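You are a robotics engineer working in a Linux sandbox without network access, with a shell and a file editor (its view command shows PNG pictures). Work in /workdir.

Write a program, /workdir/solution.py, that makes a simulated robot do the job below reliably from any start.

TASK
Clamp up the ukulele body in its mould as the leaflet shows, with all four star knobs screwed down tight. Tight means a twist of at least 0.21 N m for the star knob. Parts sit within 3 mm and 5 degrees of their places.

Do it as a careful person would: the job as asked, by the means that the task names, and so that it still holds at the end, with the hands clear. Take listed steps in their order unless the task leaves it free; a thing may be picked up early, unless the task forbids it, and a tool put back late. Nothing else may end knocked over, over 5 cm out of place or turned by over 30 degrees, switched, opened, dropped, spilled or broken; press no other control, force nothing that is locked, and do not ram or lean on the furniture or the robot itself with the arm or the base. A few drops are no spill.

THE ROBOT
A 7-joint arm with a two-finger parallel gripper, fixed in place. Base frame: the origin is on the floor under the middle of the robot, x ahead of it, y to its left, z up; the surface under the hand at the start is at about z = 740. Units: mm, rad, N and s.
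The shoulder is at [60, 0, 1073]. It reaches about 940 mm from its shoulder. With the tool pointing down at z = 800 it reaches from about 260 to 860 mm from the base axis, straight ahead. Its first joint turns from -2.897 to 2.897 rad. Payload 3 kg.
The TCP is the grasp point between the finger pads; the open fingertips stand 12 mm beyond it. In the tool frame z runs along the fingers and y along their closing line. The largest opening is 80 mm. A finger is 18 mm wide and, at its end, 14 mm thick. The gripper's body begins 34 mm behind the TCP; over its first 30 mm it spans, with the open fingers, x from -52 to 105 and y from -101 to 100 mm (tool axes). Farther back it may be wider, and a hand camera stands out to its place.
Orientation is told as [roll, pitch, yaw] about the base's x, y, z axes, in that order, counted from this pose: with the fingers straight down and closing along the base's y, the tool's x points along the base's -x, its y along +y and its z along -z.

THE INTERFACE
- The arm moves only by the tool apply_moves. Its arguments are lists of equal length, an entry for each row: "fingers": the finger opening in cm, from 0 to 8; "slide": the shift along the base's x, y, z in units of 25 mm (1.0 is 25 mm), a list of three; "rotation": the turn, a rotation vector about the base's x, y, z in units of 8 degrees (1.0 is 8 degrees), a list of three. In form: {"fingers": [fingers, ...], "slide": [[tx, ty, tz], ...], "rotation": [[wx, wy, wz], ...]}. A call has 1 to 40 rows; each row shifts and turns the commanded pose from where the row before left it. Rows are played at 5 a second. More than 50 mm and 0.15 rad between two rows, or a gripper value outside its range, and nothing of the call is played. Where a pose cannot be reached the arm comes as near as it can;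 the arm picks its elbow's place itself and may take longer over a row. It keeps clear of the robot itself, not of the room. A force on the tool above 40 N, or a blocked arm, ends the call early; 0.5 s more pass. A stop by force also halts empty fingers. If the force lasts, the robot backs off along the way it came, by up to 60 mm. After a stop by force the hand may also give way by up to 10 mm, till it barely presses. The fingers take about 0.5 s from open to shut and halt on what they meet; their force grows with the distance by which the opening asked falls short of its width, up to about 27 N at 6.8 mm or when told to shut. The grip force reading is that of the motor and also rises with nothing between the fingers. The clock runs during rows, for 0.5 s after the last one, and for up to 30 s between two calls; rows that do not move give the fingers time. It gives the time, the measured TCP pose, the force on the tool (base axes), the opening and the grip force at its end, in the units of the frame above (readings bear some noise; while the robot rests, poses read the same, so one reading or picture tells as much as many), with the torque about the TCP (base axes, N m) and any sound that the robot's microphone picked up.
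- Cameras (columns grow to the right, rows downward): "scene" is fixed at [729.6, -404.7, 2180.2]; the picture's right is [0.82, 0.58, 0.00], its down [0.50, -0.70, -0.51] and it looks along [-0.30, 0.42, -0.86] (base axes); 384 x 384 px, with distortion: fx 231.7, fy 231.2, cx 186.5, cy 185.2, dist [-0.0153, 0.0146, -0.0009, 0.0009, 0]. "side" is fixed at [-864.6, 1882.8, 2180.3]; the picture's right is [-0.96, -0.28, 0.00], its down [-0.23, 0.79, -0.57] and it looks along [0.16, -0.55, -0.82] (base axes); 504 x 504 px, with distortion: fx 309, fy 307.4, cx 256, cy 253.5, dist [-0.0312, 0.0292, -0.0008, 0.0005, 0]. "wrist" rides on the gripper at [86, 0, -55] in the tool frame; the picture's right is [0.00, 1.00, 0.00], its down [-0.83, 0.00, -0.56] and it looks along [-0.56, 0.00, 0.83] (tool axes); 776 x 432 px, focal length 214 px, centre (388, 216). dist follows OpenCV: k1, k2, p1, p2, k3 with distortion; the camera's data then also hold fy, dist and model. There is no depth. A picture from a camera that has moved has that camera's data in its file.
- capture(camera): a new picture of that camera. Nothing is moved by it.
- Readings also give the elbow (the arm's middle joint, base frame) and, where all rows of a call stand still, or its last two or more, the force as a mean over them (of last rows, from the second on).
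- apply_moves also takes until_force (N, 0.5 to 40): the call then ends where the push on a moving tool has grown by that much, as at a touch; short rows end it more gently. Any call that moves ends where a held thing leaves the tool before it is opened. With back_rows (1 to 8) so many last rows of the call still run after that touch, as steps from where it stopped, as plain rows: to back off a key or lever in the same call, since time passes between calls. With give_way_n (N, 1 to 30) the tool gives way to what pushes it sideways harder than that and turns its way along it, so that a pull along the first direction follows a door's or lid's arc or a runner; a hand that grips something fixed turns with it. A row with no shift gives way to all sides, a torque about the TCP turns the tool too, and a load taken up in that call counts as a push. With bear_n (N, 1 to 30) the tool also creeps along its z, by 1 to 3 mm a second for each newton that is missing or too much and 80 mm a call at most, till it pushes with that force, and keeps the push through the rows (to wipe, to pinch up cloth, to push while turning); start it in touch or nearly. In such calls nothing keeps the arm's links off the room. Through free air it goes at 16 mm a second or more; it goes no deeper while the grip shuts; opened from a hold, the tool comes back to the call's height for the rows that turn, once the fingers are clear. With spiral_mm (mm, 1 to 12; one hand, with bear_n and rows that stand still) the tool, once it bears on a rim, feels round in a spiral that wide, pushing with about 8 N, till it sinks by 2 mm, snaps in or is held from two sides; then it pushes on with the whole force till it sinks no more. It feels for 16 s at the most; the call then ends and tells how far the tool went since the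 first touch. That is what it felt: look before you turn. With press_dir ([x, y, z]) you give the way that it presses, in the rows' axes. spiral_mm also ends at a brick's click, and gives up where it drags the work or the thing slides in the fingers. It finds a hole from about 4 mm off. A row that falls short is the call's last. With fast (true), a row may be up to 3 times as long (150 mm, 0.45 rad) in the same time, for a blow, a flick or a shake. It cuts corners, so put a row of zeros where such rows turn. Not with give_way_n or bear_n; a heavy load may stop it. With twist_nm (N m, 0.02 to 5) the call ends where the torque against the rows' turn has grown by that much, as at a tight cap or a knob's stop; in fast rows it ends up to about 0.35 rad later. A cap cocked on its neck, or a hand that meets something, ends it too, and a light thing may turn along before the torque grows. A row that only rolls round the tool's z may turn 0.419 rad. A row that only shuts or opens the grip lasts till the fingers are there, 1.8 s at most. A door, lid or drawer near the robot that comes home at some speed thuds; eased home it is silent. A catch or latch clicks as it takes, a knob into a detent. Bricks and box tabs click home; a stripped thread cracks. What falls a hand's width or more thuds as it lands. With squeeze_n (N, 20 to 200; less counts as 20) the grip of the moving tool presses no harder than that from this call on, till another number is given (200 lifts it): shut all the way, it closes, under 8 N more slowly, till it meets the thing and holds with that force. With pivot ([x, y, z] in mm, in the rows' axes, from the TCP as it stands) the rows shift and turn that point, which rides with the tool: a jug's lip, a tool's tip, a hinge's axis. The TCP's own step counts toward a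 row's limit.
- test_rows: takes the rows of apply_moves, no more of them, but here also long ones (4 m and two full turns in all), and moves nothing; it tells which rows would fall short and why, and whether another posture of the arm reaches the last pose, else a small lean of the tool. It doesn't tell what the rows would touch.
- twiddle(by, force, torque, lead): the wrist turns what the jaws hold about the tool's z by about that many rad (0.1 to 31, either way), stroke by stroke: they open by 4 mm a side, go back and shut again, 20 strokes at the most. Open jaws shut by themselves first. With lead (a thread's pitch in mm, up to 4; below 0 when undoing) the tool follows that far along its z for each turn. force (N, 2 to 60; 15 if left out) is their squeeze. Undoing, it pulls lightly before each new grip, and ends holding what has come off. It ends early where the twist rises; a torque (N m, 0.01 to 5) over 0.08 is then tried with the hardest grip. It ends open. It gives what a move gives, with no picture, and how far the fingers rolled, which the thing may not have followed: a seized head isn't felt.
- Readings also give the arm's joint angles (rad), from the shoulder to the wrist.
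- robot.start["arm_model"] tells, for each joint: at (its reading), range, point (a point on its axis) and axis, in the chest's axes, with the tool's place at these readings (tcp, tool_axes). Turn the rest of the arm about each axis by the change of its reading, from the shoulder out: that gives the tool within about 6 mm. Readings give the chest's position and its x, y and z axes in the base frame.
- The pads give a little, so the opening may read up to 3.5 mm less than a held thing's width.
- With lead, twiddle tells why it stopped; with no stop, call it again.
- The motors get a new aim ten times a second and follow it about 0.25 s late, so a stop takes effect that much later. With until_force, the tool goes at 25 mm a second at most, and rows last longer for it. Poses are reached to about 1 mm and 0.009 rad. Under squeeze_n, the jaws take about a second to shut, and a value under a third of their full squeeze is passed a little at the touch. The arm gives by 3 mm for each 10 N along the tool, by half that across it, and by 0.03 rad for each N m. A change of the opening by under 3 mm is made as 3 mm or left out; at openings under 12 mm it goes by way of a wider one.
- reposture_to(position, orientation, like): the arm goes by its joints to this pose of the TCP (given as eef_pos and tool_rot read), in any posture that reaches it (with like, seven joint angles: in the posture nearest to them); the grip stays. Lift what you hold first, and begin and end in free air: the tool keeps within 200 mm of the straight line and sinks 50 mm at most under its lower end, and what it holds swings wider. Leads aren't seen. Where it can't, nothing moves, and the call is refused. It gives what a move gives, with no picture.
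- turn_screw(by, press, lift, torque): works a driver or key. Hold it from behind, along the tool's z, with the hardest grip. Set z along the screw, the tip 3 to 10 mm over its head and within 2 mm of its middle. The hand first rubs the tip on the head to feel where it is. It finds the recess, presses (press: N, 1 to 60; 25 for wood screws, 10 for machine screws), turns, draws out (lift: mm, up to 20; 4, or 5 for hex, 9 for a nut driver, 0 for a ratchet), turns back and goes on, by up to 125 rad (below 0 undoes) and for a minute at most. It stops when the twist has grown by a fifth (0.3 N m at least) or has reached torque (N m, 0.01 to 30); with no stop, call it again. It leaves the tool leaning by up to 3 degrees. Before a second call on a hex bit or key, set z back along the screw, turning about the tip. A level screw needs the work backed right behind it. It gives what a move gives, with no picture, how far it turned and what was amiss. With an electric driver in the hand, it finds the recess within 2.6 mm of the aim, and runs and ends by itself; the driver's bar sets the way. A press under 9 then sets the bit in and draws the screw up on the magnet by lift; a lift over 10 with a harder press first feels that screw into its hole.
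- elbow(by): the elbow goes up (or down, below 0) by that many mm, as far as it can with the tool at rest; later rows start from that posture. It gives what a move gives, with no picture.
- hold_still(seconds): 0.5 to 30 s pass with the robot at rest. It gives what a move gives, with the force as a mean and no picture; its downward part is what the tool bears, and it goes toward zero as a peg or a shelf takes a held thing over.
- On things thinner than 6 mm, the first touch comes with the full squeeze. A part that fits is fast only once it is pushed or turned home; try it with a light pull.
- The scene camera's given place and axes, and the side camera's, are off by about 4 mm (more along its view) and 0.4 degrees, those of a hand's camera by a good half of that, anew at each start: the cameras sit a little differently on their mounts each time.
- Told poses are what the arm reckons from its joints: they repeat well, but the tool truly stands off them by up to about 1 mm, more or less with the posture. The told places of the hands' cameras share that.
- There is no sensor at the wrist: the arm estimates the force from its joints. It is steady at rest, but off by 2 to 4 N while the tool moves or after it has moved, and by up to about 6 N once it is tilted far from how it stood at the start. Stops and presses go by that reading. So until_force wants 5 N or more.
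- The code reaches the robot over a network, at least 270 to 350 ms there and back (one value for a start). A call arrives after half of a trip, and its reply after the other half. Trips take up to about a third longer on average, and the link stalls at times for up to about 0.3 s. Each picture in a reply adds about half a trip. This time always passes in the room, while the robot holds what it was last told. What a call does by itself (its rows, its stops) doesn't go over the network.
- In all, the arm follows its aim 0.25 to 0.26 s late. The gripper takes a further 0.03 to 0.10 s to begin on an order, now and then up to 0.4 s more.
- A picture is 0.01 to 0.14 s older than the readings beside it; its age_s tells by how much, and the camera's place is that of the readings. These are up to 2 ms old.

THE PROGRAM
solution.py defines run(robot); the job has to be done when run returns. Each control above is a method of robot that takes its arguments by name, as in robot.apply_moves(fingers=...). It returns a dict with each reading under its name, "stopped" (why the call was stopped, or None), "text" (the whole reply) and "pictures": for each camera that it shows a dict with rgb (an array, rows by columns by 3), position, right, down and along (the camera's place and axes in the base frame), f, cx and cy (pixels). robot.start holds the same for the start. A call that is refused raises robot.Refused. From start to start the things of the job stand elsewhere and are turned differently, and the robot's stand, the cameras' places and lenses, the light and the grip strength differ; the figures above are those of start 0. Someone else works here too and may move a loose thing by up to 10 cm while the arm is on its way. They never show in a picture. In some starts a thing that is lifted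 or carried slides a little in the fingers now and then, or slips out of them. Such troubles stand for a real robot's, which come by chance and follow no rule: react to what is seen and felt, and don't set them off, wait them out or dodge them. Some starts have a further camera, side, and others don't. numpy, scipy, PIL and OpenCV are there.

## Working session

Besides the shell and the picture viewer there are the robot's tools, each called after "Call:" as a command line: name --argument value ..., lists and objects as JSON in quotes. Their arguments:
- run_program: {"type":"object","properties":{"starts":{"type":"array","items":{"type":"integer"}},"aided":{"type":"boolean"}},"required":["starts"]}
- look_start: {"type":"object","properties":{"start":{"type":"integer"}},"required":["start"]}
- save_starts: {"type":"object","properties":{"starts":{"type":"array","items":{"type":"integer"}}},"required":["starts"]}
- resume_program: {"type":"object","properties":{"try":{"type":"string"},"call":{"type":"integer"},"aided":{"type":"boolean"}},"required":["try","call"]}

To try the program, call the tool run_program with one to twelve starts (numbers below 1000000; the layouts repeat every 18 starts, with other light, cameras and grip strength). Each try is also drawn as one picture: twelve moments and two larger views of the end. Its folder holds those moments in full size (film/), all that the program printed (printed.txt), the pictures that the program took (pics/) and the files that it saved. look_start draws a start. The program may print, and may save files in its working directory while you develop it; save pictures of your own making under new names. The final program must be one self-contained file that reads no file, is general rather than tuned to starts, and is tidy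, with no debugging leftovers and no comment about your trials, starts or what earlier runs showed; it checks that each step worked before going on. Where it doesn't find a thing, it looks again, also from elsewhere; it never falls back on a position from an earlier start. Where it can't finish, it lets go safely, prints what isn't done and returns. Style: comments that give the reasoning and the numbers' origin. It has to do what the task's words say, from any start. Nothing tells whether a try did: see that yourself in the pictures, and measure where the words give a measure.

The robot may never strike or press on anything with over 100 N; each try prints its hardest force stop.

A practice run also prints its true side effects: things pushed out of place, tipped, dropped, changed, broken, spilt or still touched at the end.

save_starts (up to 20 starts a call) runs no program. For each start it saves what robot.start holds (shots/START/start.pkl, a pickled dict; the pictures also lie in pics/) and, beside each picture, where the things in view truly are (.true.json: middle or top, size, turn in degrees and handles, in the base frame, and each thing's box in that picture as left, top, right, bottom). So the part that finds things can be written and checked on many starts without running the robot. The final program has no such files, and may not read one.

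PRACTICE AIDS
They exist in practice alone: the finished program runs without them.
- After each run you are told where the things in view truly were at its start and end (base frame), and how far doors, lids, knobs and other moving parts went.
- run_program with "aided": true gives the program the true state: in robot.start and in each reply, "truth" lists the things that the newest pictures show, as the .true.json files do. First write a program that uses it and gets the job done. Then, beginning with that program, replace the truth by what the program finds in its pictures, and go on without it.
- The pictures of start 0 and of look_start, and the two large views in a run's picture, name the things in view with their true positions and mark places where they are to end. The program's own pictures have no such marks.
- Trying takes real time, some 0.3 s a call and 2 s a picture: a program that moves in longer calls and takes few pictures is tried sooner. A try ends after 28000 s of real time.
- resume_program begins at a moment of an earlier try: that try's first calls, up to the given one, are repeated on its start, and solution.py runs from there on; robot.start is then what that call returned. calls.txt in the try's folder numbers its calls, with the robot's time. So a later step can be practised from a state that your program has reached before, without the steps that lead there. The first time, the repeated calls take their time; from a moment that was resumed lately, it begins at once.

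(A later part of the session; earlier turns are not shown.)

```bash
cd /workdir; cat dev/g_cell.py dev/f_plan.py
```

```text
# ----------------------------------------------------------------------------
# The workplace: where things are, and looking at them
# ----------------------------------------------------------------------------
def missing_kinds(parts):
    """One part of each shape that has no known place, with the number of them."""
    missing = [part for part in parts if part.T is None]
    return [(part, sum(other.shape is part.shape for other in missing))
            for part in {id(part.shape): part for part in missing}.values()]


class Workplace:
    SURE = 0.72      # a true pose has over 0.8 of its edges borne out, a false one seldom over 0.7

    def __init__(self, robot):
        self.arm = Arm(robot)
        self.mould, self.rests = Thing("mould", MOULD, done=True), Thing("rests", RESTS, screen=[])
        # As a screen it is a little lower, so that it doesn't hide the foot of what stands on it.
        screen = [box(*BOARD_X, -BOARD_Y, BOARD_Y, BENCH, BOARD - 2)]
        self.board = Thing("workboard", WORKBOARD, screen=screen, done=True)
        self.leaflet = Thing("leaflet", LEAFLET)
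        self.parts = kit()
        self.load = None      # the part in the hand

    def things(self, without=()):
        return [t for t in [self.mould, self.board, self.rests, self.leaflet] + self.parts
                if t.T is not None and t is not self.load and t not in without]

    def space(self, *without):
        return Space(self.mould.T, self.things(without))

    def screens(self, view, thing):
        """The bodies that may hide a thing in a view."""
        bodies = [(t.screen, t.T) for t in self.things([thing])]
        if self.load not in (None, thing):
            bodies.append((self.load.shape, view.tool @ self.load.held))
        return bodies

    def lose(self, part, T):
        """Forgets a part's pose; it was at T last."""
        part.last_seen, part.T, self.load = T, None, None

    def travel(self, goal):
        if not self.arm.travel(goal, self.space(), self.load):
            raise Trouble("no clear way for the arm")

    def look_at(self, spot, distance, turn=0.0, pitch=0.3):
        """A picture of a spot, with the camera facing `turn` away from the arm's own direction or
        as near to that as the arm can; None if it can't. At a pitch of 0.6 the camera looks straight down."""
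        outwards = np.arctan2(spot[1], spot[0] - self.arm.chain.shoulder[0])
        space = self.space()
        for further, less, aside in itertools.product((1, 1.4, 2), (0, 0.3, 0.6), (0, -0.5, 0.5, -1)):
            R = rot(Z * (outwards + turn + aside * np.copysign(1, turn))) @ rot(Y * (pitch - less)) @ DOWN
            camera = pose(R=R) @ self.arm.mount.T
            goal = pose(spot - camera[:3, 3] - further * distance * camera[:3, 2], R)
            # The hand stays above any part that may stand there unseen.
            if goal[2, 3] > BOARD + 85 and space.hand_clear(goal, 80) > 12 and self.arm.travel(goal, space, self.load):
                return self.arm.look()

    def spot_mould(self):
        """Finds the mould roughly: in the first picture, else from high up on an arc over the bench."""
        arm, view = self.arm, self.arm.first_view
        for bearing in (0, 0.7, -0.7, 1.4, -1.4, None):
            T, share = find_mould(view)
            if share > self.SURE:
                return T
            if bearing is not None:
                arm.line(raised(arm.aim, max(0, 1130 - arm.aim[2, 3])))
                arm.line(flat(0, 0, 1130, bearing) @ pose((470, 0, 0), rot(Y * 0.25) @ DOWN), 35)
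                view = arm.look()
        raise Trouble("the mould isn't to be seen")

    def views_from(self, *stations):
        """Pictures from those stations (x, y, z, yaw, pitch) in the mould's frame that are in reach."""
        views = []
        for x, y, z, yaw, pitch in stations:
            goal = self.mould.T @ pose((x, y, z), rot(Z * yaw) @ rot(Y * pitch) @ DOWN)
            if self.arm.chain.posture(goal) is not None:
                self.travel(goal)
                views.append(self.arm.look())
        return views

    def survey(self):
        """Finds the mould and calibrates the camera on it."""
        self.mould.T = self.board.T = self.rests.T = self.spot_mould()
        # Till the leaflet is seen, it is taken to stand right behind the workboard.
        self.leaflet.T = self.mould.T @ flat(BOARD_X[1], 0, BENCH) @ LEAFLET_FRAME
        views = self.views_from((70, 0, 1010, 0, 0), (20, 0, 930, 0, 0.45), (0, 0, 930, 1.57, 0), (0, 0, 930, 2.8, 0),
                                (0, 0, 930, -1.4, 0), (0, 0, 930, 0, -0.15), (105, -150, 945, 0, 0),
                                (105, 150, 945, 0, 0))
        self.mould.T = self.board.T = self.rests.T = M = calibrate(views, MOULD, self.mould.T)
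        say('mould', M[:3, 3], np.degrees(yaw_of(M)), borne_out(views, MOULD, M))  #DBG
        if borne_out(views, MOULD, M) < self.SURE:
            raise Trouble("the mould doesn't look as it should")
        # Parts with a rest are expected on it; each is looked at before it is taken.
        for part in self.parts:
            part.T = None if part.home is None else M @ part.home

    def spot_leaflet(self):
        """The leaflet stands close behind the clamp bars, in the hand's way. Each pair of views shows
        its lower corners."""
        M = self.mould.T
        for x, y, z in ((105, 150, 945), (90, 230, 945), (80, 90, 990)):
            views = self.views_from((x, y, z, 0, 0), (x, -y, z, 0, 0))
            found = find_leaflet(views, M, [(BAR, M @ place) for place in BAR_HOMES]) if views else None
            say('leaflet', found is not None and ((inv(M) @ found)[:2, 3], np.degrees(yaw_of(inv(M) @ found))))  #DBG
            if found is not None:      # taken as 2 degrees steeper, to keep the hand a few millimetres off it
                self.leaflet.T = nudged(found, np.r_[0, 0, 0, -deg(2) * M[:3, 1]])
                return

    def take_stock(self):
        """Finds the loose parts. They are laid out in the leaflet's order, the blocks and the spreader
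        near the braces and the knobs near the washers, so that is where the search begins."""
        knobs = [part for part in self.parts if part.shape is KNOB]
        others = [part for part in self.parts if part.home is None and part not in knobs]
        for parts, centres in ((others, [(220, -210), (220, -350)]), (knobs, [(-80, 410), (140, 420)])):
            centres = [carry(self.mould.T, (x, y, BOARD)) for x, y in centres]
            # A part that is still missing then may be hidden by another; it is hunted when its turn comes.
            for part in parts:
                part.last_seen = pose(np.mean(centres, 0))
            self.search(parts, self.views_of(centres, 210, ((0.5, 0.3), (-0.5, 0.1))), centres, 150)

    def hunt(self, part, attempt):
        """Looks for a part where it was last, then ever farther from there over all the bench that is in reach.
        Each look is from a somewhat different side."""
        near = part.centre(part.last_seen) * [1, 1, 0]
        near[2] = RIM if np.linalg.norm(near - self.mould.T[:3, 3]) < 170 else BOARD
        spots = carry(self.mould.T, [(x, y, BOARD) for x in (-60, 100, 260) for y in range(-480, 481, 160)])
        for k, spot in enumerate([near, near] + sorted(spots, key=lambda spot: np.linalg.norm(spot - near))):
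            say('hunt', part.name, k, carry(inv(self.mould.T), spot))  #DBG
            if k > 7: return  #DBG
            twist = 0.3 * ((2 * k + attempt) % 3)
            views = self.views_of([spot], 210, ((twist, 0.3), (twist + 0.9, 0.2), (twist - 0.9, 0.2)))
            self.review(views, spot)
            self.search([part], views, [spot], 125, twist)
            if part.T is not None:
                return

    def views_of(self, centres, distance, looks):
        self.arm.fingers = 80
        views = [self.look_at(centre, distance, turn, pitch) for centre in centres for turn, pitch in looks]
        return [view for view in views if view]

    def review(self, views, spot):
        """Corrects the poses of the loose parts round a spot: whatever moved one may have nudged others."""
        for part in self.parts if views else ():
            if part.T is not None and not part.done and np.linalg.norm(part.centre() - spot) < 170:
                T, share = fit(views, part.shape, part.T, (4, 4, 0.3, 0.005, 0.005, 0.1), self.screens(views[0], part),
                               (8, 5, 3, 2, 1.5))
                say('  review', part.name, gap(part.T, T) * DEG, share)  #DBG
                part.T = T if share > 0.62 else part.T

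    def search(self, parts, views, centres, radius, twist=0.0):
        """Gives a place to those of the parts that the views show within a radius of the centres."""
        if not views:
            return
        far = Finder(views, self.things(), self.space())
        guesses = [(*guess, part) for part, count in missing_kinds(parts)
                   for place in far.places(part, centres, radius, count + 2) for guess in far.lying(part, place)]
        self.assign(parts, guesses + [(*far.rate(part, part.last_seen), part) for part in parts if part.T is None], 0.8)
        # What is left unexplained is looked at from close by.
        tried = []
        while missing_kinds(parts) and len(tried) < len(parts) + 2:
            far = Finder(views, self.things(), self.space())
            lists = [far.places(part, centres, radius, 3) for part, _ in missing_kinds(parts)]
            # A big part shows by its shape even where it leans, a small one rather as something odd.
            lists.insert(1 if parts[0].radius > 60 else 0, far.oddities(centres, radius, 4))
            place = next((place for places in itertools.zip_longest(*lists) for place in places
                          if place is not None and all(np.linalg.norm(place - other) > 20 for other in tried)), None)
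            if place is None:
                return
            tried.append(place)
            say('closer look', carry(inv(self.mould.T), place))  #DBG
            close = self.views_of([place], max(150, 1.5 * parts[0].radius), ((twist + 0.7, 0.45), (twist - 0.7, 0.15)))
            near = Finder(close, self.things(), self.space())
            for poses, least in ((near.lying, 0.82), (near.leaning, self.SURE)) if close else ():
                guesses = [(*guess, part) for part, _ in missing_kinds(parts) for guess in poses(part, place)]
                if self.assign(parts, guesses, least):
                    break

    def assign(self, parts, guesses, least):
        """Takes the guesses (rating, pose, a part of that kind) best first. Tells if any was taken."""
        say('guesses', [(g[2].name[:4], round(float(g[0]), 2)) for g in sorted(guesses, key=lambda guess: -guess[0])[:8]])  #DBG
        taken = False
        for rating, T, kind in sorted(guesses, key=lambda guess: -guess[0]):
            part = next((part for part in parts if part.shape is kind.shape and part.T is None), None)
            if part and rating > least and self.vacant(part, T):
                part.T, taken = self.settled(part, T), True
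                say('found', part.name, rating, self.tell(part))  #DBG
        return taken

    def vacant(self, part, T):
        centres = [other.centre() for other in self.parts if other.T is not None and other.radius < 60]
        return self.space(part).sunk(part, T) < 5 and all(np.linalg.norm(part.centre(T) - c) > 12 for c in centres)

    def settled(self, part, T):
        """Pictures tell height and slant least well: a part that nearly lies flat does so exactly."""
        ups = np.array([twin[:3, :3] @ up for twin in part.twins for up in part.ups]) @ T[:3, :3].T
        up = ups[ups[:, 2].argmax()]
        level = nudged(T, np.r_[0, 0, 0, np.cross(up, Z)])
        points, space = carry(level, part.skin), self.space()
        above = np.min(points[:, 2] - space.level(points))
        if space.on_mould(part.centre(T)):
            above = min(points[:, 2].min() - LEDGES, key=abs)
        return raised(level, -above) if up[2] > np.cos(deg(4.5)) and abs(above) < 3 else T

    def staged(self, part):
        """The poses in which a part may be set down on its way. Each way of lying gets the place on the
        workboard that has most room round it and is easy to reach, about where the sides stood."""
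        if part.shape is SOUNDBOARD:      # off its rests, too little of it is left to grip
            return [self.mould.T @ part.home]
        spots = np.array([(x, y, BOARD) for x in range(-80, 81, 20) for y in range(-380, -199, 10)])
        reach = np.linalg.norm((carry(self.mould.T, spots) - self.arm.chain.shoulder)[:, :2], axis=1)
        cloud = carry(inv(self.mould.T), self.space(part).cloud)
        others = KDTree(cloud[cloud[:, 2] > BOARD + 2, :2])
        found = [self.mould.T @ part.home] if part.shape is WASHER else []      # on its post it is easier to take
        for stance in part.stances(part.ups, deg(30)):
            outline = np.unique(np.round(carry(stance, part.skin)[:, :2] / 8), axis=0) * 8 + spots[:, None, :2]
            room = others.query(outline)[0].min(1) * (outline[..., 0].min(1) > BOARD_X[0])
            best = np.argmax(np.where(room > 12, np.minimum(room, 100) - 0.2 * np.abs(reach - 500), -np.inf))
            found += [self.mould.T @ shifted(stance, spots[best])] if room[best] > 12 else []
        return found

    def tell(self, part):  #DBG
        T = inv(self.mould.T) @ part.T  #DBG
        return f"at {part.centre(T).round(1)} up {T[2, :3].round(2)} x {T[:3, 0].round(2)}"  #DBG


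# ----------------------------------------------------------------------------
# Planning how a part gets to its seat
# ----------------------------------------------------------------------------
def backed(tool, by):
    return shifted(tool, -by * tool[:3, 2])


def outstretched(lean):
    """The hand leaning by so many degrees to point along +x, camera up. The lower edge of its fingertips
    is then at x = -9, z = 12 in the tool's frame."""
    return rot(Y * deg(-lean)) @ rot(Z * np.pi) @ DOWN


class Move:
    """Takes a part, seen as lying at `start`, with a grip and brings it to `end`."""

    def __init__(self, cost, grip, start, end):
        self.cost, self.grip, self.start, self.end = cost, grip, start, end


class Planner:
    """A part that lies badly is first set down in one of the `staged` poses and taken anew: leaning the
    hand one way to take it and the other way to set it down turns it over by up to a right angle."""
    HOVER = 50.0      # the hand closes in on a part from this far
    DROP = 2.5        # where the hand can't get lower, a part may be let go this far above a free spot

    def __init__(self, chain, space, part, seat, staged, balked):
        self.chain, self.space, self.part, self.seat, self.staged = chain, space, part, seat, functools.cache(staged)
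        self.balked, self.known = balked, {}

    def slant_cost(self, tools):
< truncated lines 259-276 >
...q)
                  + 0.5 * abs(q[4]))
        return 3 / clear + joints if clear > 0.8 else np.inf

    def easiest(self, poses, costs, tool, opening):
        """The cheapest of the first three poses of the part at which the hand can be with this grip."""
        found = []
        if np.any(costs < np.inf):      # the bench alone rules out most poses, and is quickly tested
            costs = np.where(self.space.over_ground(poses @ tool, hand_boxes(opening)) > 0.8, costs, np.inf)
        for k in np.argsort(costs):
            if np.isinf(costs[k]) or len(found) == 3:
                break
            cost = costs[k] + self.room_cost(poses[k] @ tool, opening)
            found += [(cost, poses[k])] if cost < np.inf else []
        return min(found, key=lambda f: f[0], default=(np.inf, None))

    def resting(self, tool, opening):
        """Where to put the part down with the tool at this pose in its frame, or None."""
        ends = np.reshape([S @ self.part.twins for S in self.staged()], (-1, 4, 4))
        for drop in (self.DROP, 3 * self.DROP, 8 * self.DROP):
            poses = pose(drop * Z) @ ends
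            costs = self.slant_cost(poses @ tool) + 3 * (np.abs(ends[:, 2, 2]) < 0.9)      # best upright
            end = self.easiest(poses, costs, tool, opening)[1]
            if end is not None:
                return raised(end, -drop)

    def arrivals(self, stops):
        """The grips and the end poses for the first move of a way with that many stops, the least cost
        of each pair of them, and a store for the best end of each grip."""
        if stops not in self.known:
            grips, ends = self.part.grips, [(self.seat, 0.0)]
            if stops:
                onward = [(S, self.way(S, stops - 1, 2)) for S in self.staged()]
                grips, ends = self.part.holds, [(raised(S, self.DROP), move.cost) for S, move in onward if move]
            later = np.repeat([cost for _, cost in ends], len(self.part.twins))
            ends = np.reshape([S @ self.part.twins for S, _ in ends], (-1, 4, 4))
            self.known[stops] = grips, ends, np.array([self.slant_cost(ends @ grip.T) + later for grip in grips]), {}
        return self.known[stops]

    def way(self, T, stops, enough=10):
        """The first move of a way from T to the seat with that many stops, or None."""
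        grips, ends, leaving, best = self.arrivals(stops)
        starts, found = T @ self.part.twins, []
        taking = self.slant_cost(starts @ np.array([grip.T for grip in grips])[:, None])
        least = [grip.cost for grip in grips] + taking.min(1) + leaving.min(1, initial=np.inf)
        for k in np.argsort(least)[:np.sum(least < np.inf)]:
            if k not in best:
                best[k] = self.easiest(ends, leaving[k], grips[k].T, grips[k].after)
            more, end = best[k]
            if end is not None:
                cost, start = self.easiest(starts, taking[k], grips[k].T, grips[k].before)
                if start is not None:
                    end = raised(end, -self.DROP) if stops else end
                    found.append(Move(grips[k].cost + cost + more, grips[k], start, end))
            if len(found) == enough:
                break
        return min(found, key=lambda move: move.cost, default=None)

    def takeable(self, T):
        """Whether any proper grip gets at the part."""
        starts = T @ self.part.twins
        return any(self.easiest(starts, self.slant_cost(starts @ grip.T), grip.T, grip.before)[1] is not None
                   for grip in self.part.holds)

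    def leaning(self, point):
        """The hand at a point, leaning out from the robot as it must far out or next to the leaflet."""
        bearing = np.arctan2(point[1], point[0] - self.chain.shoulder[0])
        leans = [rot(Z * bearing) @ rot(deg([aside, -out, 0])) for out in (0, 8, 15, 22, 30, 38, 46)
                 for aside in (0, -12, 12, -24, 24, -36, 36)]
        return np.array([pose(point, lean @ rot(Z * deg(spin)) @ DOWN) for lean in leans for spin in range(0, 360, 10)])

    def askew_grip(self, T, cloud, tool):
        """What comes between the pads with the hand at `tool`, as a grip; None if too little does."""
        part, local = self.part, inv(T) @ tool
        # The pads have to meet two faces that the jaws can span, within the angle at which they hold by friction.
        size = part.high - part.low
        square = np.abs(local[:3, 1] @ part.twins[:, :3, :3]).max(0) * (size < 60)
        skew = np.arccos(min(1, square.max()))
        if skew > deg(35):
            return None
        x, y, z = carry(inv(tool), cloud).T
        passed, under = (np.abs(x) < 11) & (z < 14), (np.abs(x) < 8) & (np.abs(z - 3) < 8)
        # A pad that doesn't reach some way down its face would only push the part off.
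        firm = y[under & (z < 7)]
        if not len(firm) or np.ptp(firm) < 0.88 * size[square.argmax()]:
            return None
        if z[passed].min() < -25 or np.ptp(y[passed]) > 68:      # too tall or too wide for the jaws
            return None
        cells = len(np.unique(np.round(x[under] / 3) + 10 * np.round(z[under] / 3)))      # 36 fill a pad
        at = local[:3, 3] + local[:3, 1] * (y[passed].min() + y[passed].max()) / 2
        # The wider the whole part is along the closing line, the more it swings as the pads square it up.
        cost = 40 / cells + 4 * skew + (np.linalg.norm(at - part.middle) + np.ptp(y)) / 20
        return Grip(at, local[:3, 1], np.ptp(y[passed]), local[:3, 2], cost, True) if cells > 7 else None

    def wrenches(self, T):
        """Grips for a long brick that lies crosswise and far out. The hand leans outwards and goes round it
        at a slant, and the jaws turn it square to them as they shut."""
        size, up, grips = self.part.high - self.part.low, T[2, :3].round(), []
        if size[0] < 90 or not self.part.faces or np.abs(T[2, 1:3]).max() < 0.995:
            return []
        top, width = pose(up * size / 2, np.c_[X, np.cross(up, X), up]), np.abs(np.cross(up, X)) @ size
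        slants = [way * deg(angle) for way in (1, -1) for angle in range(25, 56, 5)]
        for end, along, slant, lean, under in itertools.product((0, np.pi), range(-18, 19, 6), slants, (30, 38, 46),
                                                                (5, 8, 12)):
            # At the level of the part's top, a leaning finger is 2 to 2.6 times as broad as it reaches under it.
            opening = (width + 2.6 * under * abs(np.sin(slant))) / np.cos(slant) + 8
            if opening < 80 and abs(along) + abs(np.sin(slant)) * opening / 2 + under < size[0] / 2:
                hand = pose(-under * Z, outstretched(lean)) @ pose((9, 0, -12))
                square = top @ flat(along, 0, 0, end) @ hand
                grip = Grip(square[:3, 3], square[:3, 1], width, square[:3, 2], 16 / under + abs(slant))
                grip.T, grip.before = top @ flat(along, 0, 0, end + slant) @ hand, opening
                grips.append(grip)
        return grips

    def slides(self, start, end, clear):
        """Whether the part has room to slide or turn from one pose to another."""
        return all(self.space.thing_clear(self.part, raised(P, 6)) > clear for P in between(start, end, 20)[::-1])

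    def gets_at(self, T, grips):
        """Those of the grips that the hand can make on the part."""
        tools = T @ np.reshape([grip.T for grip in grips], (-1, 4, 4))
        return [grip for grip, tool, cost in zip(grips, tools, self.slant_cost(tools))
                if cost < np.inf and self.room_cost(tool, grip.before) < np.inf and self.slides(T, tool @ grip.held, 1)]

    def anyhow(self, T):
        """A move that fetches a part which no proper grip gets at, or None."""
        part, grips = self.part, self.gets_at(T, self.wrenches(T))
        cloud = carry(T, np.vstack([prism.skin(2.5) for prism in part.shape]))
        along = np.arange(-36, 37, 12)
        along = along[np.abs(along) < part.radius - 12, None] * np.eye(3)[np.argmax(part.high - part.low)]
        for point, back in itertools.product(carry(T, part.middle + along), (0, 6, 12, 20)):
            tools = self.leaning(point)
            tools[:, :3, 3] -= back * tools[:, :3, 2]
            tools[:, 2, 3] += np.maximum(0, 2 - self.space.over_ground(tools, hand_boxes(40)))
            grips += [self.askew_grip(T, cloud, tool) for tool in tools[self.slant_cost(tools) < np.inf]]
        options, found = [(grip.cost + self.slant_cost(T @ grip.T), grip) for grip in grips if grip], []
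        for cost, grip in sorted(options, key=lambda option: option[0]):
            cost += self.room_cost(T @ grip.T, grip.before) if cost < np.inf else 0
            end = self.resting(inv(grip.held), grip.after) if cost < np.inf else None
            found += [Move(cost, grip, T, end)] if end is not None else []
            if len(found) == 25:
                break
        return min(found, key=lambda move: move.cost, default=None)

    def presses(self, T):
        """Grips that don't close. The hand leans outwards and a little aside: one fingertip hangs behind the
        part's end to push it, and the other bears on its top to steer it. Yields each with those two points."""
        part, points = self.part, carry(T, self.part.skin)
        top = np.r_[part.centre(T)[:2], points[:, 2].max()]
        bearing, under = np.arctan2(top[1], top[0] - self.chain.shoulder[0]), min(7, np.ptp(points[:, 2]) / 2)
        choices = itertools.product((66, 46, 26, 16), (1, -1), (0, -3, -6), range(-20, 21, 4), (34, 42))
        for opening, way, outwards, aside, lean in choices:
            level = flat(*top, bearing + deg(aside)) @ pose(outwards * X)
            x, y, _ = carry(inv(level), points).T
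            ahead, back = way * level[:3, 1], np.min(way * y[np.abs(x) < 8], initial=0)
            heel = level[:3, 3] + (back - 3) * ahead - under * Z
            R = level[:3, :3] @ rot(X * way * np.arcsin(under / opening)) @ outstretched(lean)
            tool = pose(heel - R @ [-9, way * opening / 2, 12], R)
            toe = carry(tool, (-9, -way * opening / 2, 12))
            depths = part.shape[0].depths(carry(inv(T), [heel + 9 * ahead, toe - 3 * Z]))
            if np.sum(depths > 2.5) == 2 and self.room_cost(tool, opening) < np.inf:
                local = inv(T) @ tool
                yield Grip(local[:3, 3], local[:3, 1], opening, local[:3, 2]), np.array([heel, toe])

    def dragging(self, T):
        """For a part too far out for any grip: a move that slides it to where many get at it, or None."""
        part, chain, shifts = self.part, self.chain, range(-98, 99, 7)
        steps = np.array([(x, y, 0, 0, 0, deg(turn)) for x in shifts for y in shifts for turn in range(-40, 41, 10)])
        aims, grips = np.array([nudged(T, step) for step in steps]), part.holds + self.wrenches(T)

        @functools.cache
        def ease(k):
            """How many grips get at the part afterwards, if its way is free. It turns half as far as the hand."""
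            end = nudged(T, steps[k] * [1, 1, 1, 1, 1, 0.5])
            return len(self.gets_at(end, grips)) if self.slides(T, end, 3) else 0

        def follows(k, grip):
            """Whether the arm can follow from the posture that it begins in."""
            q = chain.posture(T @ grip.T)
            for P in between(T, aims[k], 20):
                q = chain.solve(P @ grip.T, q)
                if q is None or chain.roll_left(q) < 0.1 or self.space.hand_clear(P @ grip.T, grip.width) < 5:
                    return False
            return True

        options = []
        for grip, tips in self.presses(T):
            # It follows only while both fingertips go mostly ahead: the better, the further apart they are
            # and the shorter the way is.
            ways = np.array([(aims @ np.r_[carry(inv(T), tip), 1])[:, :3] - tip for tip in tips])
            ahead = np.min(unit(ways) @ unit(tips[1] - tips[0]), 0)
            slack = np.minimum(chain.slack(aims @ grip.T), chain.slack(T @ grip.T))
            score = np.minimum(slack, 10) + 20 * ahead + (grip.width - np.linalg.norm(steps, axis=1)) / 4
            options += [(score[k] + 10 * np.log(ease(k)), k, grip)
                        for k in np.flatnonzero((slack > 3) & (ahead > 0.75)) if ease(k)]
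        say('ends', sorted({(ease(k), *(steps[k] * DEG)[[0, 1, 5]].round().tolist()) for _, k, _ in options})[::-1][:25])  #DBG
        for score, k, grip in sorted(options, key=lambda option: -option[0]):
            if follows(k, grip):
                say('drag', score, steps[k] * DEG, ease(k), ease.cache_info(), grip.width, grip.T[:3, 3], chain.slack(np.array([T, aims[k]]) @ grip.T), np.degrees(np.arccos(-(T @ grip.T)[2, 2])))  #DBG
                return Move(-score, grip, T, aims[k])

    def pulling(self, T):
        """For a part that lies too close to something for any grip: a move that bears on its top with the
        lower edge of the shut fingertips and slides it into the open, or None."""
        part, headings = self.part, deg(np.arange(0, 360, 15))
        top, foot = (np.r_[part.centre(T)[:2], end(carry(T, part.skin)[:, 2])] for end in (max, min))
        half, tools = np.min((part.high - part.low)[np.abs(T[2, :3]) < 0.7]) / 2, []
        for heading, back, lean in itertools.product(headings, (0, 3, 6, 15), (0, 6, 12, 24, 36, 46)):
            # Where the edge hangs behind the part, the face of the fingertips bears instead, if it is nearly level.
            under = max(0, back - half) * np.tan(deg(lean))
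            if under < 1.3 and (lean < 12 or back < 0.6 * half):
                tools.append(flat(*top, heading) @ pose((-back, 0, -under), outstretched(lean)) @ pose((9, 0, -12)))
        costs = [self.room_cost(tool, 0) for tool in tools]
        tools = [inv(T) @ tools[k] for k in np.argsort(costs)[:20] if costs[k] < np.inf]
        grips = part.grips + part.holds[len(part.grips)::41]      # a sample of the many will do

        def ease(way):
            """How many grips get at it afterwards, the shorter the way the better. It may go off the
            workboard's edge, but not off anything higher."""
            track, end = np.linspace(foot, foot + way, 9), shifted(T, way)
            if foot[2] > BOARD + 2 and cdist(track, self.space.cloud).min(1).max() > 6 or not self.slides(T, end, 0.1):
                return 0
            return len(self.gets_at(raised(end, -np.ptp(self.space.level(track))), grips)) / (60 + np.linalg.norm(way))

        ways = [length * rot(Z * heading) @ X for length in (20, 40, 70, 110) for heading in headings if tools]
        ways = sorted([(ease(way), way) for way in ways], key=lambda found: -found[0])
        for (rating, way), tool in itertools.product(ways, tools):
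            if rating and all(self.room_cost(P @ tool, 0) < np.inf for P in between(T, shifted(T, way), 12)):
                return Move(0, Grip(tool[:3, 3], tool[:3, 1], 0, tool[:3, 2]), T, shifted(T, way))
```

Call:
resume_program --try "045_start126" --call 515

```text
start 126: the program ran to its end; ended at 1297 s after 75 calls; force stops 0; side effects: none; picture: runs/049_start126/film.png
truly, at the start (base frame, mm): bent side middle [427.0, -322.0, 778.0], turned -180.0 degrees; bent side middle [427.0, -207.0, 778.0], turned -180.0 degrees; neck block middle [712.0, -249.0, 751.0], turned -167.0 degrees; tail block middle [705.0, -140.0, 747.0], turned -85.0 degrees; waist spreader middle [692.0, -382.0, 749.0], turned -101.0 degrees; medium brace middle [575.0, -408.0, 766.0], turned -90.0 degrees; short brace middle [575.0, -325.0, 766.0], turned 0.0 degrees; soundboard middle [460.0, 288.0, 768.0], turned 0.0 degrees; clamp bar middle [585.0, 20.0, 787.0], turned 0.0 degrees; clamp bar middle [637.0, 20.0, 787.0], turned 0.0 degrees; thick washer middle [370.0, 402.0, 764.0], turned -90.0 degrees; thick washer middle [440.0, 402.0, 764.0], turned -90.0 degrees; thick washer middle [510.0, 402.0, 764.0], turned -90.0 degrees; thick washer middle [580.0, 402.0, 764.0], turned -90.0 degrees; star knob middle [292.0, 440.0, 762.0], turned 130.0 degrees; star knob middle [357.0, 494.0, 752.0], turned -86.0 degrees
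truly, at the end (base frame, mm): bent side middle [471.0, 20.0, 787.0], turned -90.0 degrees; bent side middle [386.0, 20.0, 787.0], turned -90.0 degrees; neck block middle [428.0, -80.0, 787.0], turned 90.0 degrees; tail block middle [428.0, 124.0, 787.0], turned -90.0 degrees; waist spreader middle [429.0, -6.0, 774.0], turned 90.0 degrees; soundboard middle [428.0, 20.0, 813.0], turned -90.0 degrees; clamp bar middle [428.0, 75.0, 822.0], turned -90.0 degrees; clamp bar middle [428.0, -53.0, 822.0], turned -90.0 degrees; thick washer middle [325.0, 75.0, 832.0], turned -111.0 degrees; thick washer middle [325.0, -54.0, 832.0], turned 85.0 degrees; body mould middle [428.0, 20.0, 800.0], turned -90.0 degrees; mould workboard middle [475.0, 20.0, 759.0], turned -90.0 degrees
```

```bash
cd /workdir; cut -c1-170 runs/049_start126/log.txt | head -70; cat runs/049_start126/printed.txt | head
```

```text
[0 c515 691s] hunt washer 0 [  -0.12 -280.01  752.7 ]
[3 c524 703s] guesses [('wash', 0.53), ('wash', 0.22), ('wash', 0.19), ('wash', 0.18), ('wash', 0.17), ('wash', 0.14), ('wash', 0.1)]
[3 c524 704s] closer look [  14.84 -300.05  764.7 ]
[5 c530 712s] guesses [('wash', 0.71), ('wash', 0.17)]
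[5 c530 713s] guesses [('wash', 0.84), ('wash', 0.84), ('wash', 0.74), ('wash', 0.68), ('wash', 0.63), ('wash', 0.57), ('wash', 0.56), ('wash', 0.48)]
[5 c530 713s] found washer 0.84 at [  20.9 -300.1  757.2] up [-0.03  0.04 -1.  ] x [-1.    0.02 -0.03]
[5 c530 713s] ends []
[5 c530 716s] TROUBLE can't get a grip on the washer 80.0 [  12.9 -286.6  890.7] 8, 2.433, 0.101, 0.712, 0.618] | elbow: [149.0, -77.0, 1378.0] | chest position: [-0.1, 0
[5 c530 716s] hunt washer 0 [  20.93 -300.07  752.7 ]
[8 c539 729s] guesses [('wash', 0.94), ('wash', 0.84), ('wash', 0.47), ('wash', 0.41), ('wash', 0.31), ('wash', 0.31), ('wash', 0.17)]
[8 c539 729s] found washer 0.94 at [  21.2 -300.   757.8] up [ 0.1   0.04 -0.99] x [-0.99  0.04  0.1 ]
[8 c539 730s] ends []
[8 c539 733s] TROUBLE can't get a grip on the washer 80.0 [  18.78 -292.81  878.7 ] 5, 2.367, 0.073, 0.763, 0.522] | elbow: [159.9, -96.0, 1369.1] | chest position: [-0.1
[8 c539 733s] hunt washer 0 [  21.16 -299.95  752.7 ]
[11 c548 746s] guesses [('wash', 0.91), ('wash', 0.86), ('wash', 0.57), ('wash', 0.56), ('wash', 0.34), ('wash', 0.17), ('wash', 0.14)]
[11 c548 746s] found washer 0.91 at [  21.1 -299.8  757.5] up [ 0.09  0.   -1.  ] x [-1.    0.    0.09]
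[11 c548 746s] ends []
[11 c548 750s] TROUBLE can't get a grip on the washer 80.0 [  17.78 -294.01  878.5 ] 23, 2.347, -0.012, 0.796, 0.3] | elbow: [162.0, -99.0, 1366.9] | chest position: [-0.
[11 c548 750s] hunt washer 0 [  21.07 -299.78  752.7 ]
[14 c557 762s] guesses [('wash', 0.95), ('wash', 0.91), ('wash', 0.57), ('wash', 0.49), ('wash', 0.43), ('wash', 0.26), ('wash', 0.13)]
[14 c557 762s] found washer 0.95 at [  20.7 -299.7  754.9] up [-0.08  0.08  0.99] x [ 0.99 -0.06 -0.08]
[14 c557 764s] plan washer stops 0 cost 10.52 grip [-2.34  0.   13.42] [0. 1. 0.] tilt [ 9.36 16.  ]
[15 c560 770s]   refit washer [-0.39  0.34 -1.58 -0.05 -0.05 -0.03] 0.92
[15 c563 776s]   gripped 20.7 [-1.7  0.1  4.2] [ 0.16  0.27  0.14 -0.17  0.07  0.32]
[15 c564 779s]   hop [-1.37  0.1   0.72  2.56 -0.27  0.36 -2.7 ] [-0.03 -0.37 -0.17  2.94 -0.15  0.85 -0.07] 
[15 c566 786s]   hopped [-0.    0.    0.01 -0.    0.   -0.   -0.01] [-0.19  0.07 -0.34  0.17 -0.01  0.4 ]
[16 c569 790s]   held [-1.02  0.23 -0.78] [0.36 3.08 0.06] 0.8 20.7
[16 c569 790s]   mould [ 0.28  0.33 -0.26] [-0.05  0.07 -0.05] 0.95
[17 c573 799s]   held [0.16 0.24 0.05] [ 0.29 -0.85  0.11] 0.77 20.7
[17 c573 799s]   enter 0 None [-1.  -0.1 -1.7] heights -4.21 -3.79 [ 0.05 -0.25 11.1  -0.18 -0.95 -0.03]
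[17 c574 803s]   down None [ 2.4 -0.4 -1.8] [ 0.44 -0.09  2.55 -0.35 -0.03  0.01]
[18 c578 808s]   refit washer [-0.74 -0.09 -0.06 -0.   -0.01 -0.  ] 0.83
[18 c578 808s]   refit washer [-1.82 -0.02 -1.42  0.19  0.14  0.04] 0.82
[18 c578 808s] == washer 0.83 0.82 [-0.74 -0.09 -0.06 -0.   -0.01 -0.  ] [-1.38 -0.11  1.12 -0.16  0.11  0.06]
[19 c581 811s]   refit washer [ 0.28 -0.73  0.06  0.01 -0.01 -0.  ] 0.92
[20 c584 814s]   refit washer [ 0.55 -0.51  0.05  0.01 -0.    0.  ] 0.9
[21 c587 816s]   refit washer [-0.82 -0.12  0.04  0.   -0.01  0.  ] 0.92
[22 c590 819s]   refit washer [-0.53  0.19  0.03  0.   -0.01  0.  ] 0.91
```

```bash
cd /workdir; cat dev/c_zkit.py; sed -n 18,50p dev/f_plan.py
```

```text
# ----------------------------------------------------------------------------
# The parts: where each waits, where it belongs and how it is held
# ----------------------------------------------------------------------------
EMPTY = 0.5      # the opening reads 0 with nothing between the pads, and 1.3 or more on a side's wall


class Grip:
    """The tool's pose in a part's frame, the width between the pads, and how much it is disliked.
    In a grip that is `askew` the part may turn as the pads close on it; one that `grazes` is for a thin part."""

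    def __init__(self, at, closing, width, approach=-Z, cost=0.0, askew=False, grazes=False):
        y = unit(closing)
        self.T, self.width, self.cost = pose(at, np.c_[np.cross(y, approach), y, approach]), width, cost
        self.held = inv(self.T)      # the part's pose in the tool's frame once the jaws are shut
        # Room for a millimetre or two of error on each side; under 12 mm the jaws take a detour.
        self.before, self.after = max(13, width + 8), max(13, width + 5)
        # The pads give by up to 3.5 mm.
        self.askew, self.grazes, self.least = askew, grazes, max(EMPTY, 0 if askew else width - 5)


def from_above(at, closing, width, cost=0.0, leans=(0,)):
    """Grips from above with the camera on either side, leaning about the closing line."""
    return [Grip(at, side * np.array(closing, float), width, rot(unit(closing) * deg(lean)) @ -Z, cost + abs(lean) / 10)
            for side in (1, -1) for lean in leans]


def all_round(T, size, axis):
    """Grips on two opposite faces of a box at T, from every direction and on any patch of them."""
    closing, u, v = np.roll(T[:3, :3].T, -axis, 0)
    half = np.roll(size, -axis) / 2

    def face(across):
        return np.array([a * u + b * v for a in across(half[1]) for b in across(half[2])])

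    samples, grips = face(lambda h: np.linspace(-h, h, int(h) + 3)), []
    # On a small face the pad's middle may well lie beyond the edge. A long part held far from its middle swings.
    patches = face(lambda h: np.linspace(-1, 1, 5) * (h + 3.5 if h < 8 else h if h < 60 else 30))
    angles = deg([a + b for a in range(0, 360, 90) for b in (0, 18, 36, 45, 54, 72)])
    for angle, patch in itertools.product(angles, patches):
        approach = rot(closing * angle) @ u
        # A pad is 18 mm square with its middle 3 mm beyond the TCP. It needs a span to hold a part against turning.
        local = (samples - patch) @ np.c_[np.cross(closing, approach), approach]
        under = local[np.abs(local).max(1) < 8]
        span = np.linalg.norm(np.ptp(under, axis=0)) if len(under) else 0
        if span > 6:
            at, cost = T[:3, 3] + patch - 3 * approach, 12 / span + np.linalg.norm(patch) / 40
            grips += [Grip(at, side * closing, size[axis], approach, cost) for side in (1, -1)]
    return grips


def turns(count, over=False):
    """The turns about z, and the flips, that leave a part looking the same."""
    return np.array([pose(R=rot(Z * 2 * np.pi * k / count) @ flip)
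                     for k in range(count) for flip in ([np.eye(3), rot(X * np.pi)] if over else [np.eye(3)])])


class Part(Thing):
    """`home` (its rest on the workboard, if it has one) and `seat` are in the mould's frame. `depth` is
    how far it slides from meeting its pins or pocket to its seat, `over` the height at which it is clear
    of all. `grips` serve to seat it. `ups` are its directions that may point up when it lies loose, and
    `faces` the boxes (pose, size, closing axis) by which it can be turned over."""

    def __init__(self, name, shape, home, seat, twins, grips, depth, over, ups=(Z,), faces=()):
        super().__init__(name, shape)
        self.home, self.seat, self.twins, self.grips = home, seat, twins, grips
        self.depth, self.over, self.ups, self.faces = depth, over, ups, faces
        self.radius = np.linalg.norm(self.high - self.low) / 2
        self.middle = (self.low + self.high) / 2
        self.held = None      # its pose in the tool's frame while it is in the hand
        self.last_seen = None      # its pose before it went missing

    def holds(self):
        """The grips that serve to move it about on the bench: those in which the open hand is clear of it."""
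        return self.grips + [grip for face in self.faces for grip in all_round(*face)
                             if nearest(carry(inv(grip.T), self.skin), hand_boxes(grip.before)) > 2.5]

    def centre(self, T=None):
        return carry(self.T if T is None else T, self.middle)

    def strays(self, T, other):
        """How far each corner of the part at T is from its place at another pose."""
        corners = np.where(CORNERS, self.low, self.high)
        return carry(T, corners) - carry(other, corners)

    def stances(self, ups, step):
        """The part resting on the origin, with each of these directions up and turned by steps of about `step`."""
        count, kept = 12 * int(np.ceil(np.pi / 6 / step)), np.zeros((0, 3, 3))
        for up, k in itertools.product(ups, range(count)):
            R = rot(Z * 2 * np.pi * k / count) @ Rotation.align_vectors([Z], [up])[0].as_matrix()
            # The trace tells the angle between two rotations: twins of a kept one are left out.
            if np.einsum("kij,tij->kt", kept, R @ self.twins[:, :3, :3]).max(initial=0) < 1 + 2 * np.cos(3 / count):
                kept = np.vstack([kept, R[None]])
        return [pose(-R @ self.middle * [1, 1, 0] - Z * self.bottom(pose(R=R)), R) for R in kept]


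LEANS = (0, -12, 12, -24, 24)


def side(hand):
    wall = body_outline(-1.7, 240)[:241] * [hand, 1]

    def on_wall(y):
        """A frame in the wall, with its x across it."""
        k = np.argmin(np.abs(wall[:, 1] - y))
        along = wall[k + 1] - wall[k - 1]
        return flat(*wall[k], 0, np.arctan2(-along[0], along[1]))

    # Held by its wall between two pockets, near its centre of mass. 14 mm of it stand out of the mould.
    # Where the wall's bend changes sides, flat pads settle 1.5 degrees off its tangent.
    grips = [g for y, twist, cost in ((10, deg(1.5) * hand, 0), (20, 0, 2), (-32, 0, 8))
             for g in from_above(carry(on_wall(y), 26.5 * Z), rot(Z * twist) @ on_wall(y)[:3, 0], 2.4, cost)]
    home = flat(0, -285, BOARD + 25, -np.pi / 2) @ flat(15 * hand, -1.1, 0)
    # It may topple onto its two bouts or its two ends. Near the ends its wall is upright even then.
    return Part("bent side", side_shape(hand), home, flat(0, 0, FLOOR + 25), turns(1), grips, RIM - FLOOR, 55,
                (Z, unit([-hand, 0.167, 0]), hand * X, -Z),
                [(on_wall(y), (2.4, 16, 50), 0) for y in (-115.4, -109, -45, 15, 100, 112, 115.4)])


def block(name, shape, y):
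    # The fingers sit off the middle, away from the wall, and high, to keep the hand's body above the studs.
    size = 2 * shape[0].high
    grips = [g for off in (-4.5, 4.5) for g in from_above((0, off, 26.5), X, size[0], 0, LEANS)]
    return Part(name, shape, None, flat(0, y, FLOOR + 24.5), turns(2, True), grips, PIN_TOP - FLOOR, 62,
                (Z, Y, X), [(pose(), size, axis) for axis in range(3)])


def spreader():
    return Part("waist spreader", SPREADER, None, flat(0, WAIST_PINS, FLOOR + 12), turns(2, True),
                from_above((0, 0, 12), Y, 18.6, 0, LEANS), PIN_TOP - FLOOR, 62,
                (Z, Y, X), [(pose(), 2 * SPREADER[0].high, axis) for axis in (1, 2)])


def brace(name, length, home, y):
    # The fingertips stay just above the rests. At the medium brace's middle the neck block is in their way.
    grips = [g for off in (0, -34, 34) for g in from_above((off, 0, 8.5), Y, 7, abs(off) / 20, LEANS)]
    return Part(name, [brick(length, 7, 10)], home, flat(0, y, SIDE_TOP - 5.6), turns(2, True), grips, 9.5, 20,
                (Z, Y, X), [(pose(), (length, 7, 10), axis) for axis in (1, 2)])


def soundboard():
    # One finger goes into the sound hole and the other to the waist, where the two edges are nearest.
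    # Each flat pad bridges a hollow edge and so stands off it a little. A rest runs under the hole's
    # edge, so the fingertips end level with the underside; higher still if it lies on the bare bench.
    grips = []
    for hand, (z, cost) in itertools.product((1, -1), ((10.5, 0), (11.7, 3))):
        closing = unit([hand * 52.7, 11.5, 0])
        grips += from_above(np.array([0, -44, z]) + 37.4 * closing, closing, 34.6, cost)
    return Part("soundboard", SOUNDBOARD, flat(32, 268, 767.9, np.pi / 2), flat(0, 0, SIDE_TOP + 1.25), turns(1),
                grips, RIM_PIN_TOP - SIDE_TOP, 18)


def bar(home, y):
    # Held 10 mm off its middle, so that the camera sees the nearer hole: nothing else tells how it sits
    # lengthwise. The second grip keeps the hand's body higher, where the leaflet stands close.
    grips = [Grip((-10, 0, z), Y, 24, cost=cost) for z, cost in ((7.5, 0), (12, 0.7))]
    return Part("clamp bar", BAR, home, flat(0, y, BAR_TOP - 8), turns(2, True), grips, STUD_TOP - BAR_TOP + 16, 40,
                (Z, Y, X), [(pose(), 2 * BAR[0].high, axis) for axis in (1, 2)])


def washer(home, x, y):
    grips = from_above((0, 0, 9), Y, 22, 0, (0, -18, 18))
    # Flat on the bench it is held by the last 2 mm of the pads, whose lower corner then stands 0.9 mm above
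    # the bench and `off` its middle. The more the hand has to lean, the less of the rim is left to hold.
    for lean, off, cost in ((0, 9, 2), (0, 15.5, 3), (16, 3, 5), (8, 8, 6)):
        R = rot(Y * deg(lean))
        at = np.array([off, 0, -0.6]) + R @ [-9, 0, 12]
        grips += [Grip(at, side * Y, 22, R @ -Z, cost, grazes=True) for side in (1, -1)]
    return Part("washer", WASHER, home, flat(x, y, BAR_TOP + 1.5), turns(24), grips, STUD_TOP - BAR_TOP, 24)


def knob(x, y):
    # Best held on two lobes a side. Beside the workboard's edge it may have to be held askew, or high up.
    grips = [g for spin, width, cost in ((90, 26.8, 0), (0, 30.4, 0.7), (15, 29.5, 1), (-15, 29.5, 1))
             for z, more in ((8, 0), (12.5, 0.7), (16.5, 2))
             for g in from_above(z * Z, rot(Z * deg(spin)) @ X, width, cost + more)]
    grips += from_above(8 * Z, Y, 26.8, 0, (-24, 24))
    # It may lie on its top, on two lobes, or slant on two lobes and the boss. It is turned over by two lobes' tips.
    return Part("star knob", KNOB, None, flat(x, y, BAR_TOP + 3 + 9.5), turns(6), grips,
                STUD_TOP - BAR_TOP - 3, 22, (Z, Y, -Z, unit([0, 0.8, 0.6])), [(pose(3.75 * Z), (30.4, 2, 11.5), 0)])


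def kit():
    """All parts, in the leaflet's order."""
    return ([side(1), side(-1), block("neck block", NECK_BLOCK, NECK_PIN), block("tail block", TAIL_BLOCK, TAIL_PIN),
             spreader(), brace("long brace", 160.5, flat(-33, -428, 765.8), 55),
             brace("short brace", 100, flat(147, -345, 765.8, np.pi / 2), -8),
             brace("medium brace", 115, flat(147, -428, 765.8), -80), soundboard(),
             bar(BAR_HOMES[0], 56), bar(BAR_HOMES[1], -74)]
            + [washer(home, *stud) for home, stud in zip(WASHER_HOMES, STUDS)] + [knob(*stud) for stud in STUDS])


        self.cost, self.grip, self.start, self.end = cost, grip, start, end


class Planner:
    """A part that lies badly is first set down in one of the `staged` poses and taken anew: leaning the
    hand one way to take it and the other way to set it down turns it over by up to a right angle."""
    HOVER = 50.0      # the hand closes in on a part from this far
    DROP = 2.5        # where the hand can't get lower, a part may be let go this far above a free spot

    def __init__(self, chain, space, part, seat, staged, balked):
        self.chain, self.space, self.part, self.seat, self.staged = chain, space, part, seat, functools.cache(staged)
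        self.balked, self.known = balked, {}

    def slant_cost(self, tools):
        """Beyond 57 degrees, or 40 about its own x, the hand's body would be on the bench. Leaning out
        of the arm's plane takes much turning of the wrist."""
        down, rolled = -tools[..., 2, 2], np.abs(tools[..., 2, 1])
        aside = np.abs(np.sum(tools[..., :3, 2] * unit(np.cross(Z, tools[..., :3, 3] - self.chain.shoulder)), -1))
        fine = (down > 0.54) & (rolled < 0.65) & (self.chain.slack(tools) > 2)
        return np.where(fine, 2 * (1 - down) + 2 * rolled + 0.5 * aside, np.inf)

    def room_cost(self, tool, opening):
        """Grows as the hand nears things and the joints their ends; infinite where it won't do, or has failed twice."""
        if sum(np.all(np.less(apart(tool, T), (4, 0.12))) for T in self.balked) > 1:
            return np.inf
        clear = self.space.hand_clear(tool, opening)
        q = self.chain.posture(tool) if clear > 0.8 else None
        if q is None or self.chain.posture(backed(tool, self.HOVER)) is None:
            return np.inf
        clear = min([clear, self.space.balls_clear(self.chain.balls(q)) - 5]
                    + [self.space.hand_clear(backed(tool, by), opening) for by in (12, 28, self.HOVER)])
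        joints = (0.3 / max(q[3] - 0.3, 0.1) + 0.1 / self.chain.fold_left(q) + 0.2 / self.chain.roll_left(q)
                  + 0.5 * abs(q[4]))
```

```bash
cd /workdir; cat dev/f_find.py; cat dev/t28.py
```

```text
# ----------------------------------------------------------------------------
# Finding things whose place isn't known
# ----------------------------------------------------------------------------
def find_leaflet(views, mould, others):
    """Tries places behind the workboard for the one where the card's front is paler (bluer) just
    within its border than just outside it. Returns the fitted pose, or None."""
    up = unit([139, 0, 262])
    flank = np.linspace(10, 280, 12)[:, None] * up
    border = np.vstack([np.linspace(-200, 200, 16)[:, None] * Y, flank + 210 * Y, flank - 210 * Y]) + 2.5 * Z
    inwards = np.repeat([up, -Y, Y], [16, 12, 12], 0)
    spots = np.array([(x, y, BENCH) for x in range(190, 440, 6) for y in range(-220, 260, 8)])
    masks = [view.clear_of(view.hand() + others) for view in views]
    best, found = 0.45, None      # more than the thin lines of the drawings on the card can score
    for yaw in deg(np.arange(-30, 31, 2)):
        total, count = 0, 0
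        for view, mask in zip(views, masks):
            inner, outer = (view.project(carry(mould, spots[:, None] + (border + by * inwards) @ rot(Z * yaw).T))
                            for by in (5, -7))
            seen = lookup(mask, inner) * lookup(mask, outer)
            step = lookup(view.image[..., 2], inner) - lookup(view.image[..., 2], outer)
            total, count = total + np.sum(np.tanh(step / 60) * seen, 1), count + seen.sum(1)
        score = total / (count + 15)
        if score.max() > best:
            best, found = score.max(), mould @ flat(*spots[score.argmax()], yaw) @ LEAFLET_FRAME
    if found is not None:
        return fit(views, LEAFLET, found, [10, 10, 0.3, 0, 0, 0.05], others, spacing=8)[0]


def find_mould(view):
    """The mould's likeliest pose in one picture, and how well the picture bears it out."""
    spots = np.mgrid[-100:900:12, -800:800:12, 0:1].reshape(3, -1).T.astype(float)
    stances = [flat(0, 0, 0, yaw) for yaw in deg(np.arange(0, 360, 6))]
    guesses = sweep([Grain(view)], MOULD[:1], stances, spots, 12, 12)
    # The two ends look alike from afar, so each guess is tried the other way round too.
    return max((fit([view], MOULD, T @ twin, [20, 20, 5, 0, 0, 0.1], reaches=(10, 8, 5, 3, 2), spacing=5)
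                for T in guesses for twin in turns(2)), key=lambda found: found[1], default=(None, 0))


def slants(part, tolerance):
    """The directions that may point up in a leaning part, so many that no corner's height changes by
    much more than the tolerance from one to the next. Nothing here props a part up by over 110 mm."""
    z, angle = np.linspace(-1, 1, 1500), 2.4 * np.arange(1500)      # a spiral, evenly over the sphere
    ups = np.c_[np.sqrt(1 - z * z) * np.cos(angle), np.sqrt(1 - z * z) * np.sin(angle), z]
    # A thin part is taken as thicker, so that its roll is tried in steps too.
    corners = np.where(CORNERS, -1, 1) * np.maximum(part.high - part.middle, 1.8 * tolerance)
    ups, kept = np.vstack([part.ups, ups[np.ptp(ups @ part.skin.T, axis=1) < 110]]), []
    while len(ups):
        kept.append(ups[0])
        twins = part.twins[:, :3, :3] @ ups[0]
        ups = ups[np.abs((ups[:, None] - twins) @ corners.T).max(2).min(1) > tolerance]
    return kept


class Finder:
    """Looks for parts in a set of views, among the things that are known."""

    def __init__(self, views, known, space):
        self.views, self.space = views, space
        self.others = [(thing.screen, thing.T) for thing in known]
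        floor, standing = ([(t.shape, t.T) for t in known if t.done == done] for done in (True, False))
        self.grains = [Grain(view, standing, floor) for view in views]

    def spots(self, centres, radius, cell):
        """Places to lie on, a cell apart within a radius of the centres: on the bench, and at each level of the
        work in the mould. Those that most views don't see are left out."""
        xy = np.array(centres)[:, :2]
        (x0, y0), (x1, y1) = xy.min(0) - radius, xy.max(0) + radius + 1
        spots = np.mgrid[x0:x1:cell, y0:y1:cell, 0:1].reshape(3, -1).T
        spots = spots[cdist(spots[:, :2], xy).min(1) <= radius]
        on_mould = self.space.on_mould(spots)
        on_bench = (spots + self.space.level(spots)[:, None] * Z)[~on_mould]
        spots = np.vstack([on_bench] + [spots[on_mould] + z * Z for z in LEDGES])
        seen = sum(~hidden_by(self.others, spots + 15 * Z, view.eye) for view in self.views)
        return spots[2 * seen >= len(self.views)]

    def places(self, part, centres, radius, most):
        """The likeliest places of a part that lies flat, by a coarse sweep."""
        cell, places = np.clip(part.radius / 8, 4, 6.5), []
        stances = part.stances(part.ups, 1.7 * cell / part.radius)
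        for T in sweep(self.grains, part.shape[:2], stances, self.spots(centres, radius, cell), cell, 8 * most):
            if all(np.linalg.norm(part.centre(T) - place) > 20 for place in places):
                places.append(part.centre(T))
        return places[:most]

    def oddities(self, centres, radius, most):
        """The places where most looks like an unknown thing, whatever its shape and slant."""
        points, places = self.spots(centres, radius, 5) + 12 * Z, []
        if len(points):
            corners, shown = np.sum([grain.corners(points, 10) for grain in self.grains], 0)
            score = corners / (shown + 1)
            while len(places) < most and score.max() > 0.12:      # bare bench stays under that
                places.append(points[score.argmax()])
                score[np.linalg.norm(points - places[-1], axis=1) < 30] = 0
        return places

    def lying(self, part, place):
        """(rating, pose) of a part that lies flat near a place."""
        cell = np.clip(part.radius / 20, 2.5, 5)
        stances, spots = part.stances(part.ups, 1.7 * cell / part.radius), self.spots([place], 8 * cell, cell)
        return [self.rate(part, T) for T in sweep(self.grains, part.shape[:2], stances, spots, cell, 4)]

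    def leaning(self, part, place):
        """The same for a part that leans any way, perhaps on top of something."""
        cell = np.clip(part.radius / 12, 3.5, 9)
        stances = part.stances(slants(part, 2 * cell), 2 * cell / part.radius)
        spots = self.spots([place], max(10 * cell, 1.1 * part.radius), cell)
        spots = np.vstack([spots + k * cell * Z for k in ((0, 1) if part.radius < 45 else (0, 2, 4))])
        spots = spots[np.unique(np.round(spots / cell), axis=0, return_index=True)[1]]
        return [self.rate(part, T) for T in sweep(self.grains, part.shape[:2], stances, spots, cell, 12)]

    def rate(self, part, T):
        """Fits a guess. What is sunk into the bench or stuck in another thing is an illusion."""
        T, share = fit(self.views, part.shape, T, [4, 4, 4, 0.15, 0.15, 0.15], self.others,
                       (5, 3, 2, 1.5) if part.radius < 45 else (12, 8, 8, 5, 3, 2, 1.5), max(1.5, part.radius / 25))
        return share - 0.05 * max(0, self.space.sunk(part, T) - 2), T


# world of a run at a picture
exec(open('/workdir/dev/t27.py').read().split("if __name__")[0])
def world(run,i=-1):
    V,M=close(f'/workdir/runs/{run}/close.pkl'); w=job(V[i],M); w.arm=type('A',(),{})(); w.V=V
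    w.arm.chain=Chain(pickle.load(open(f'/workdir/shots/{int(run.split("start")[1])%18}/start.pkl','rb'))); return w
```

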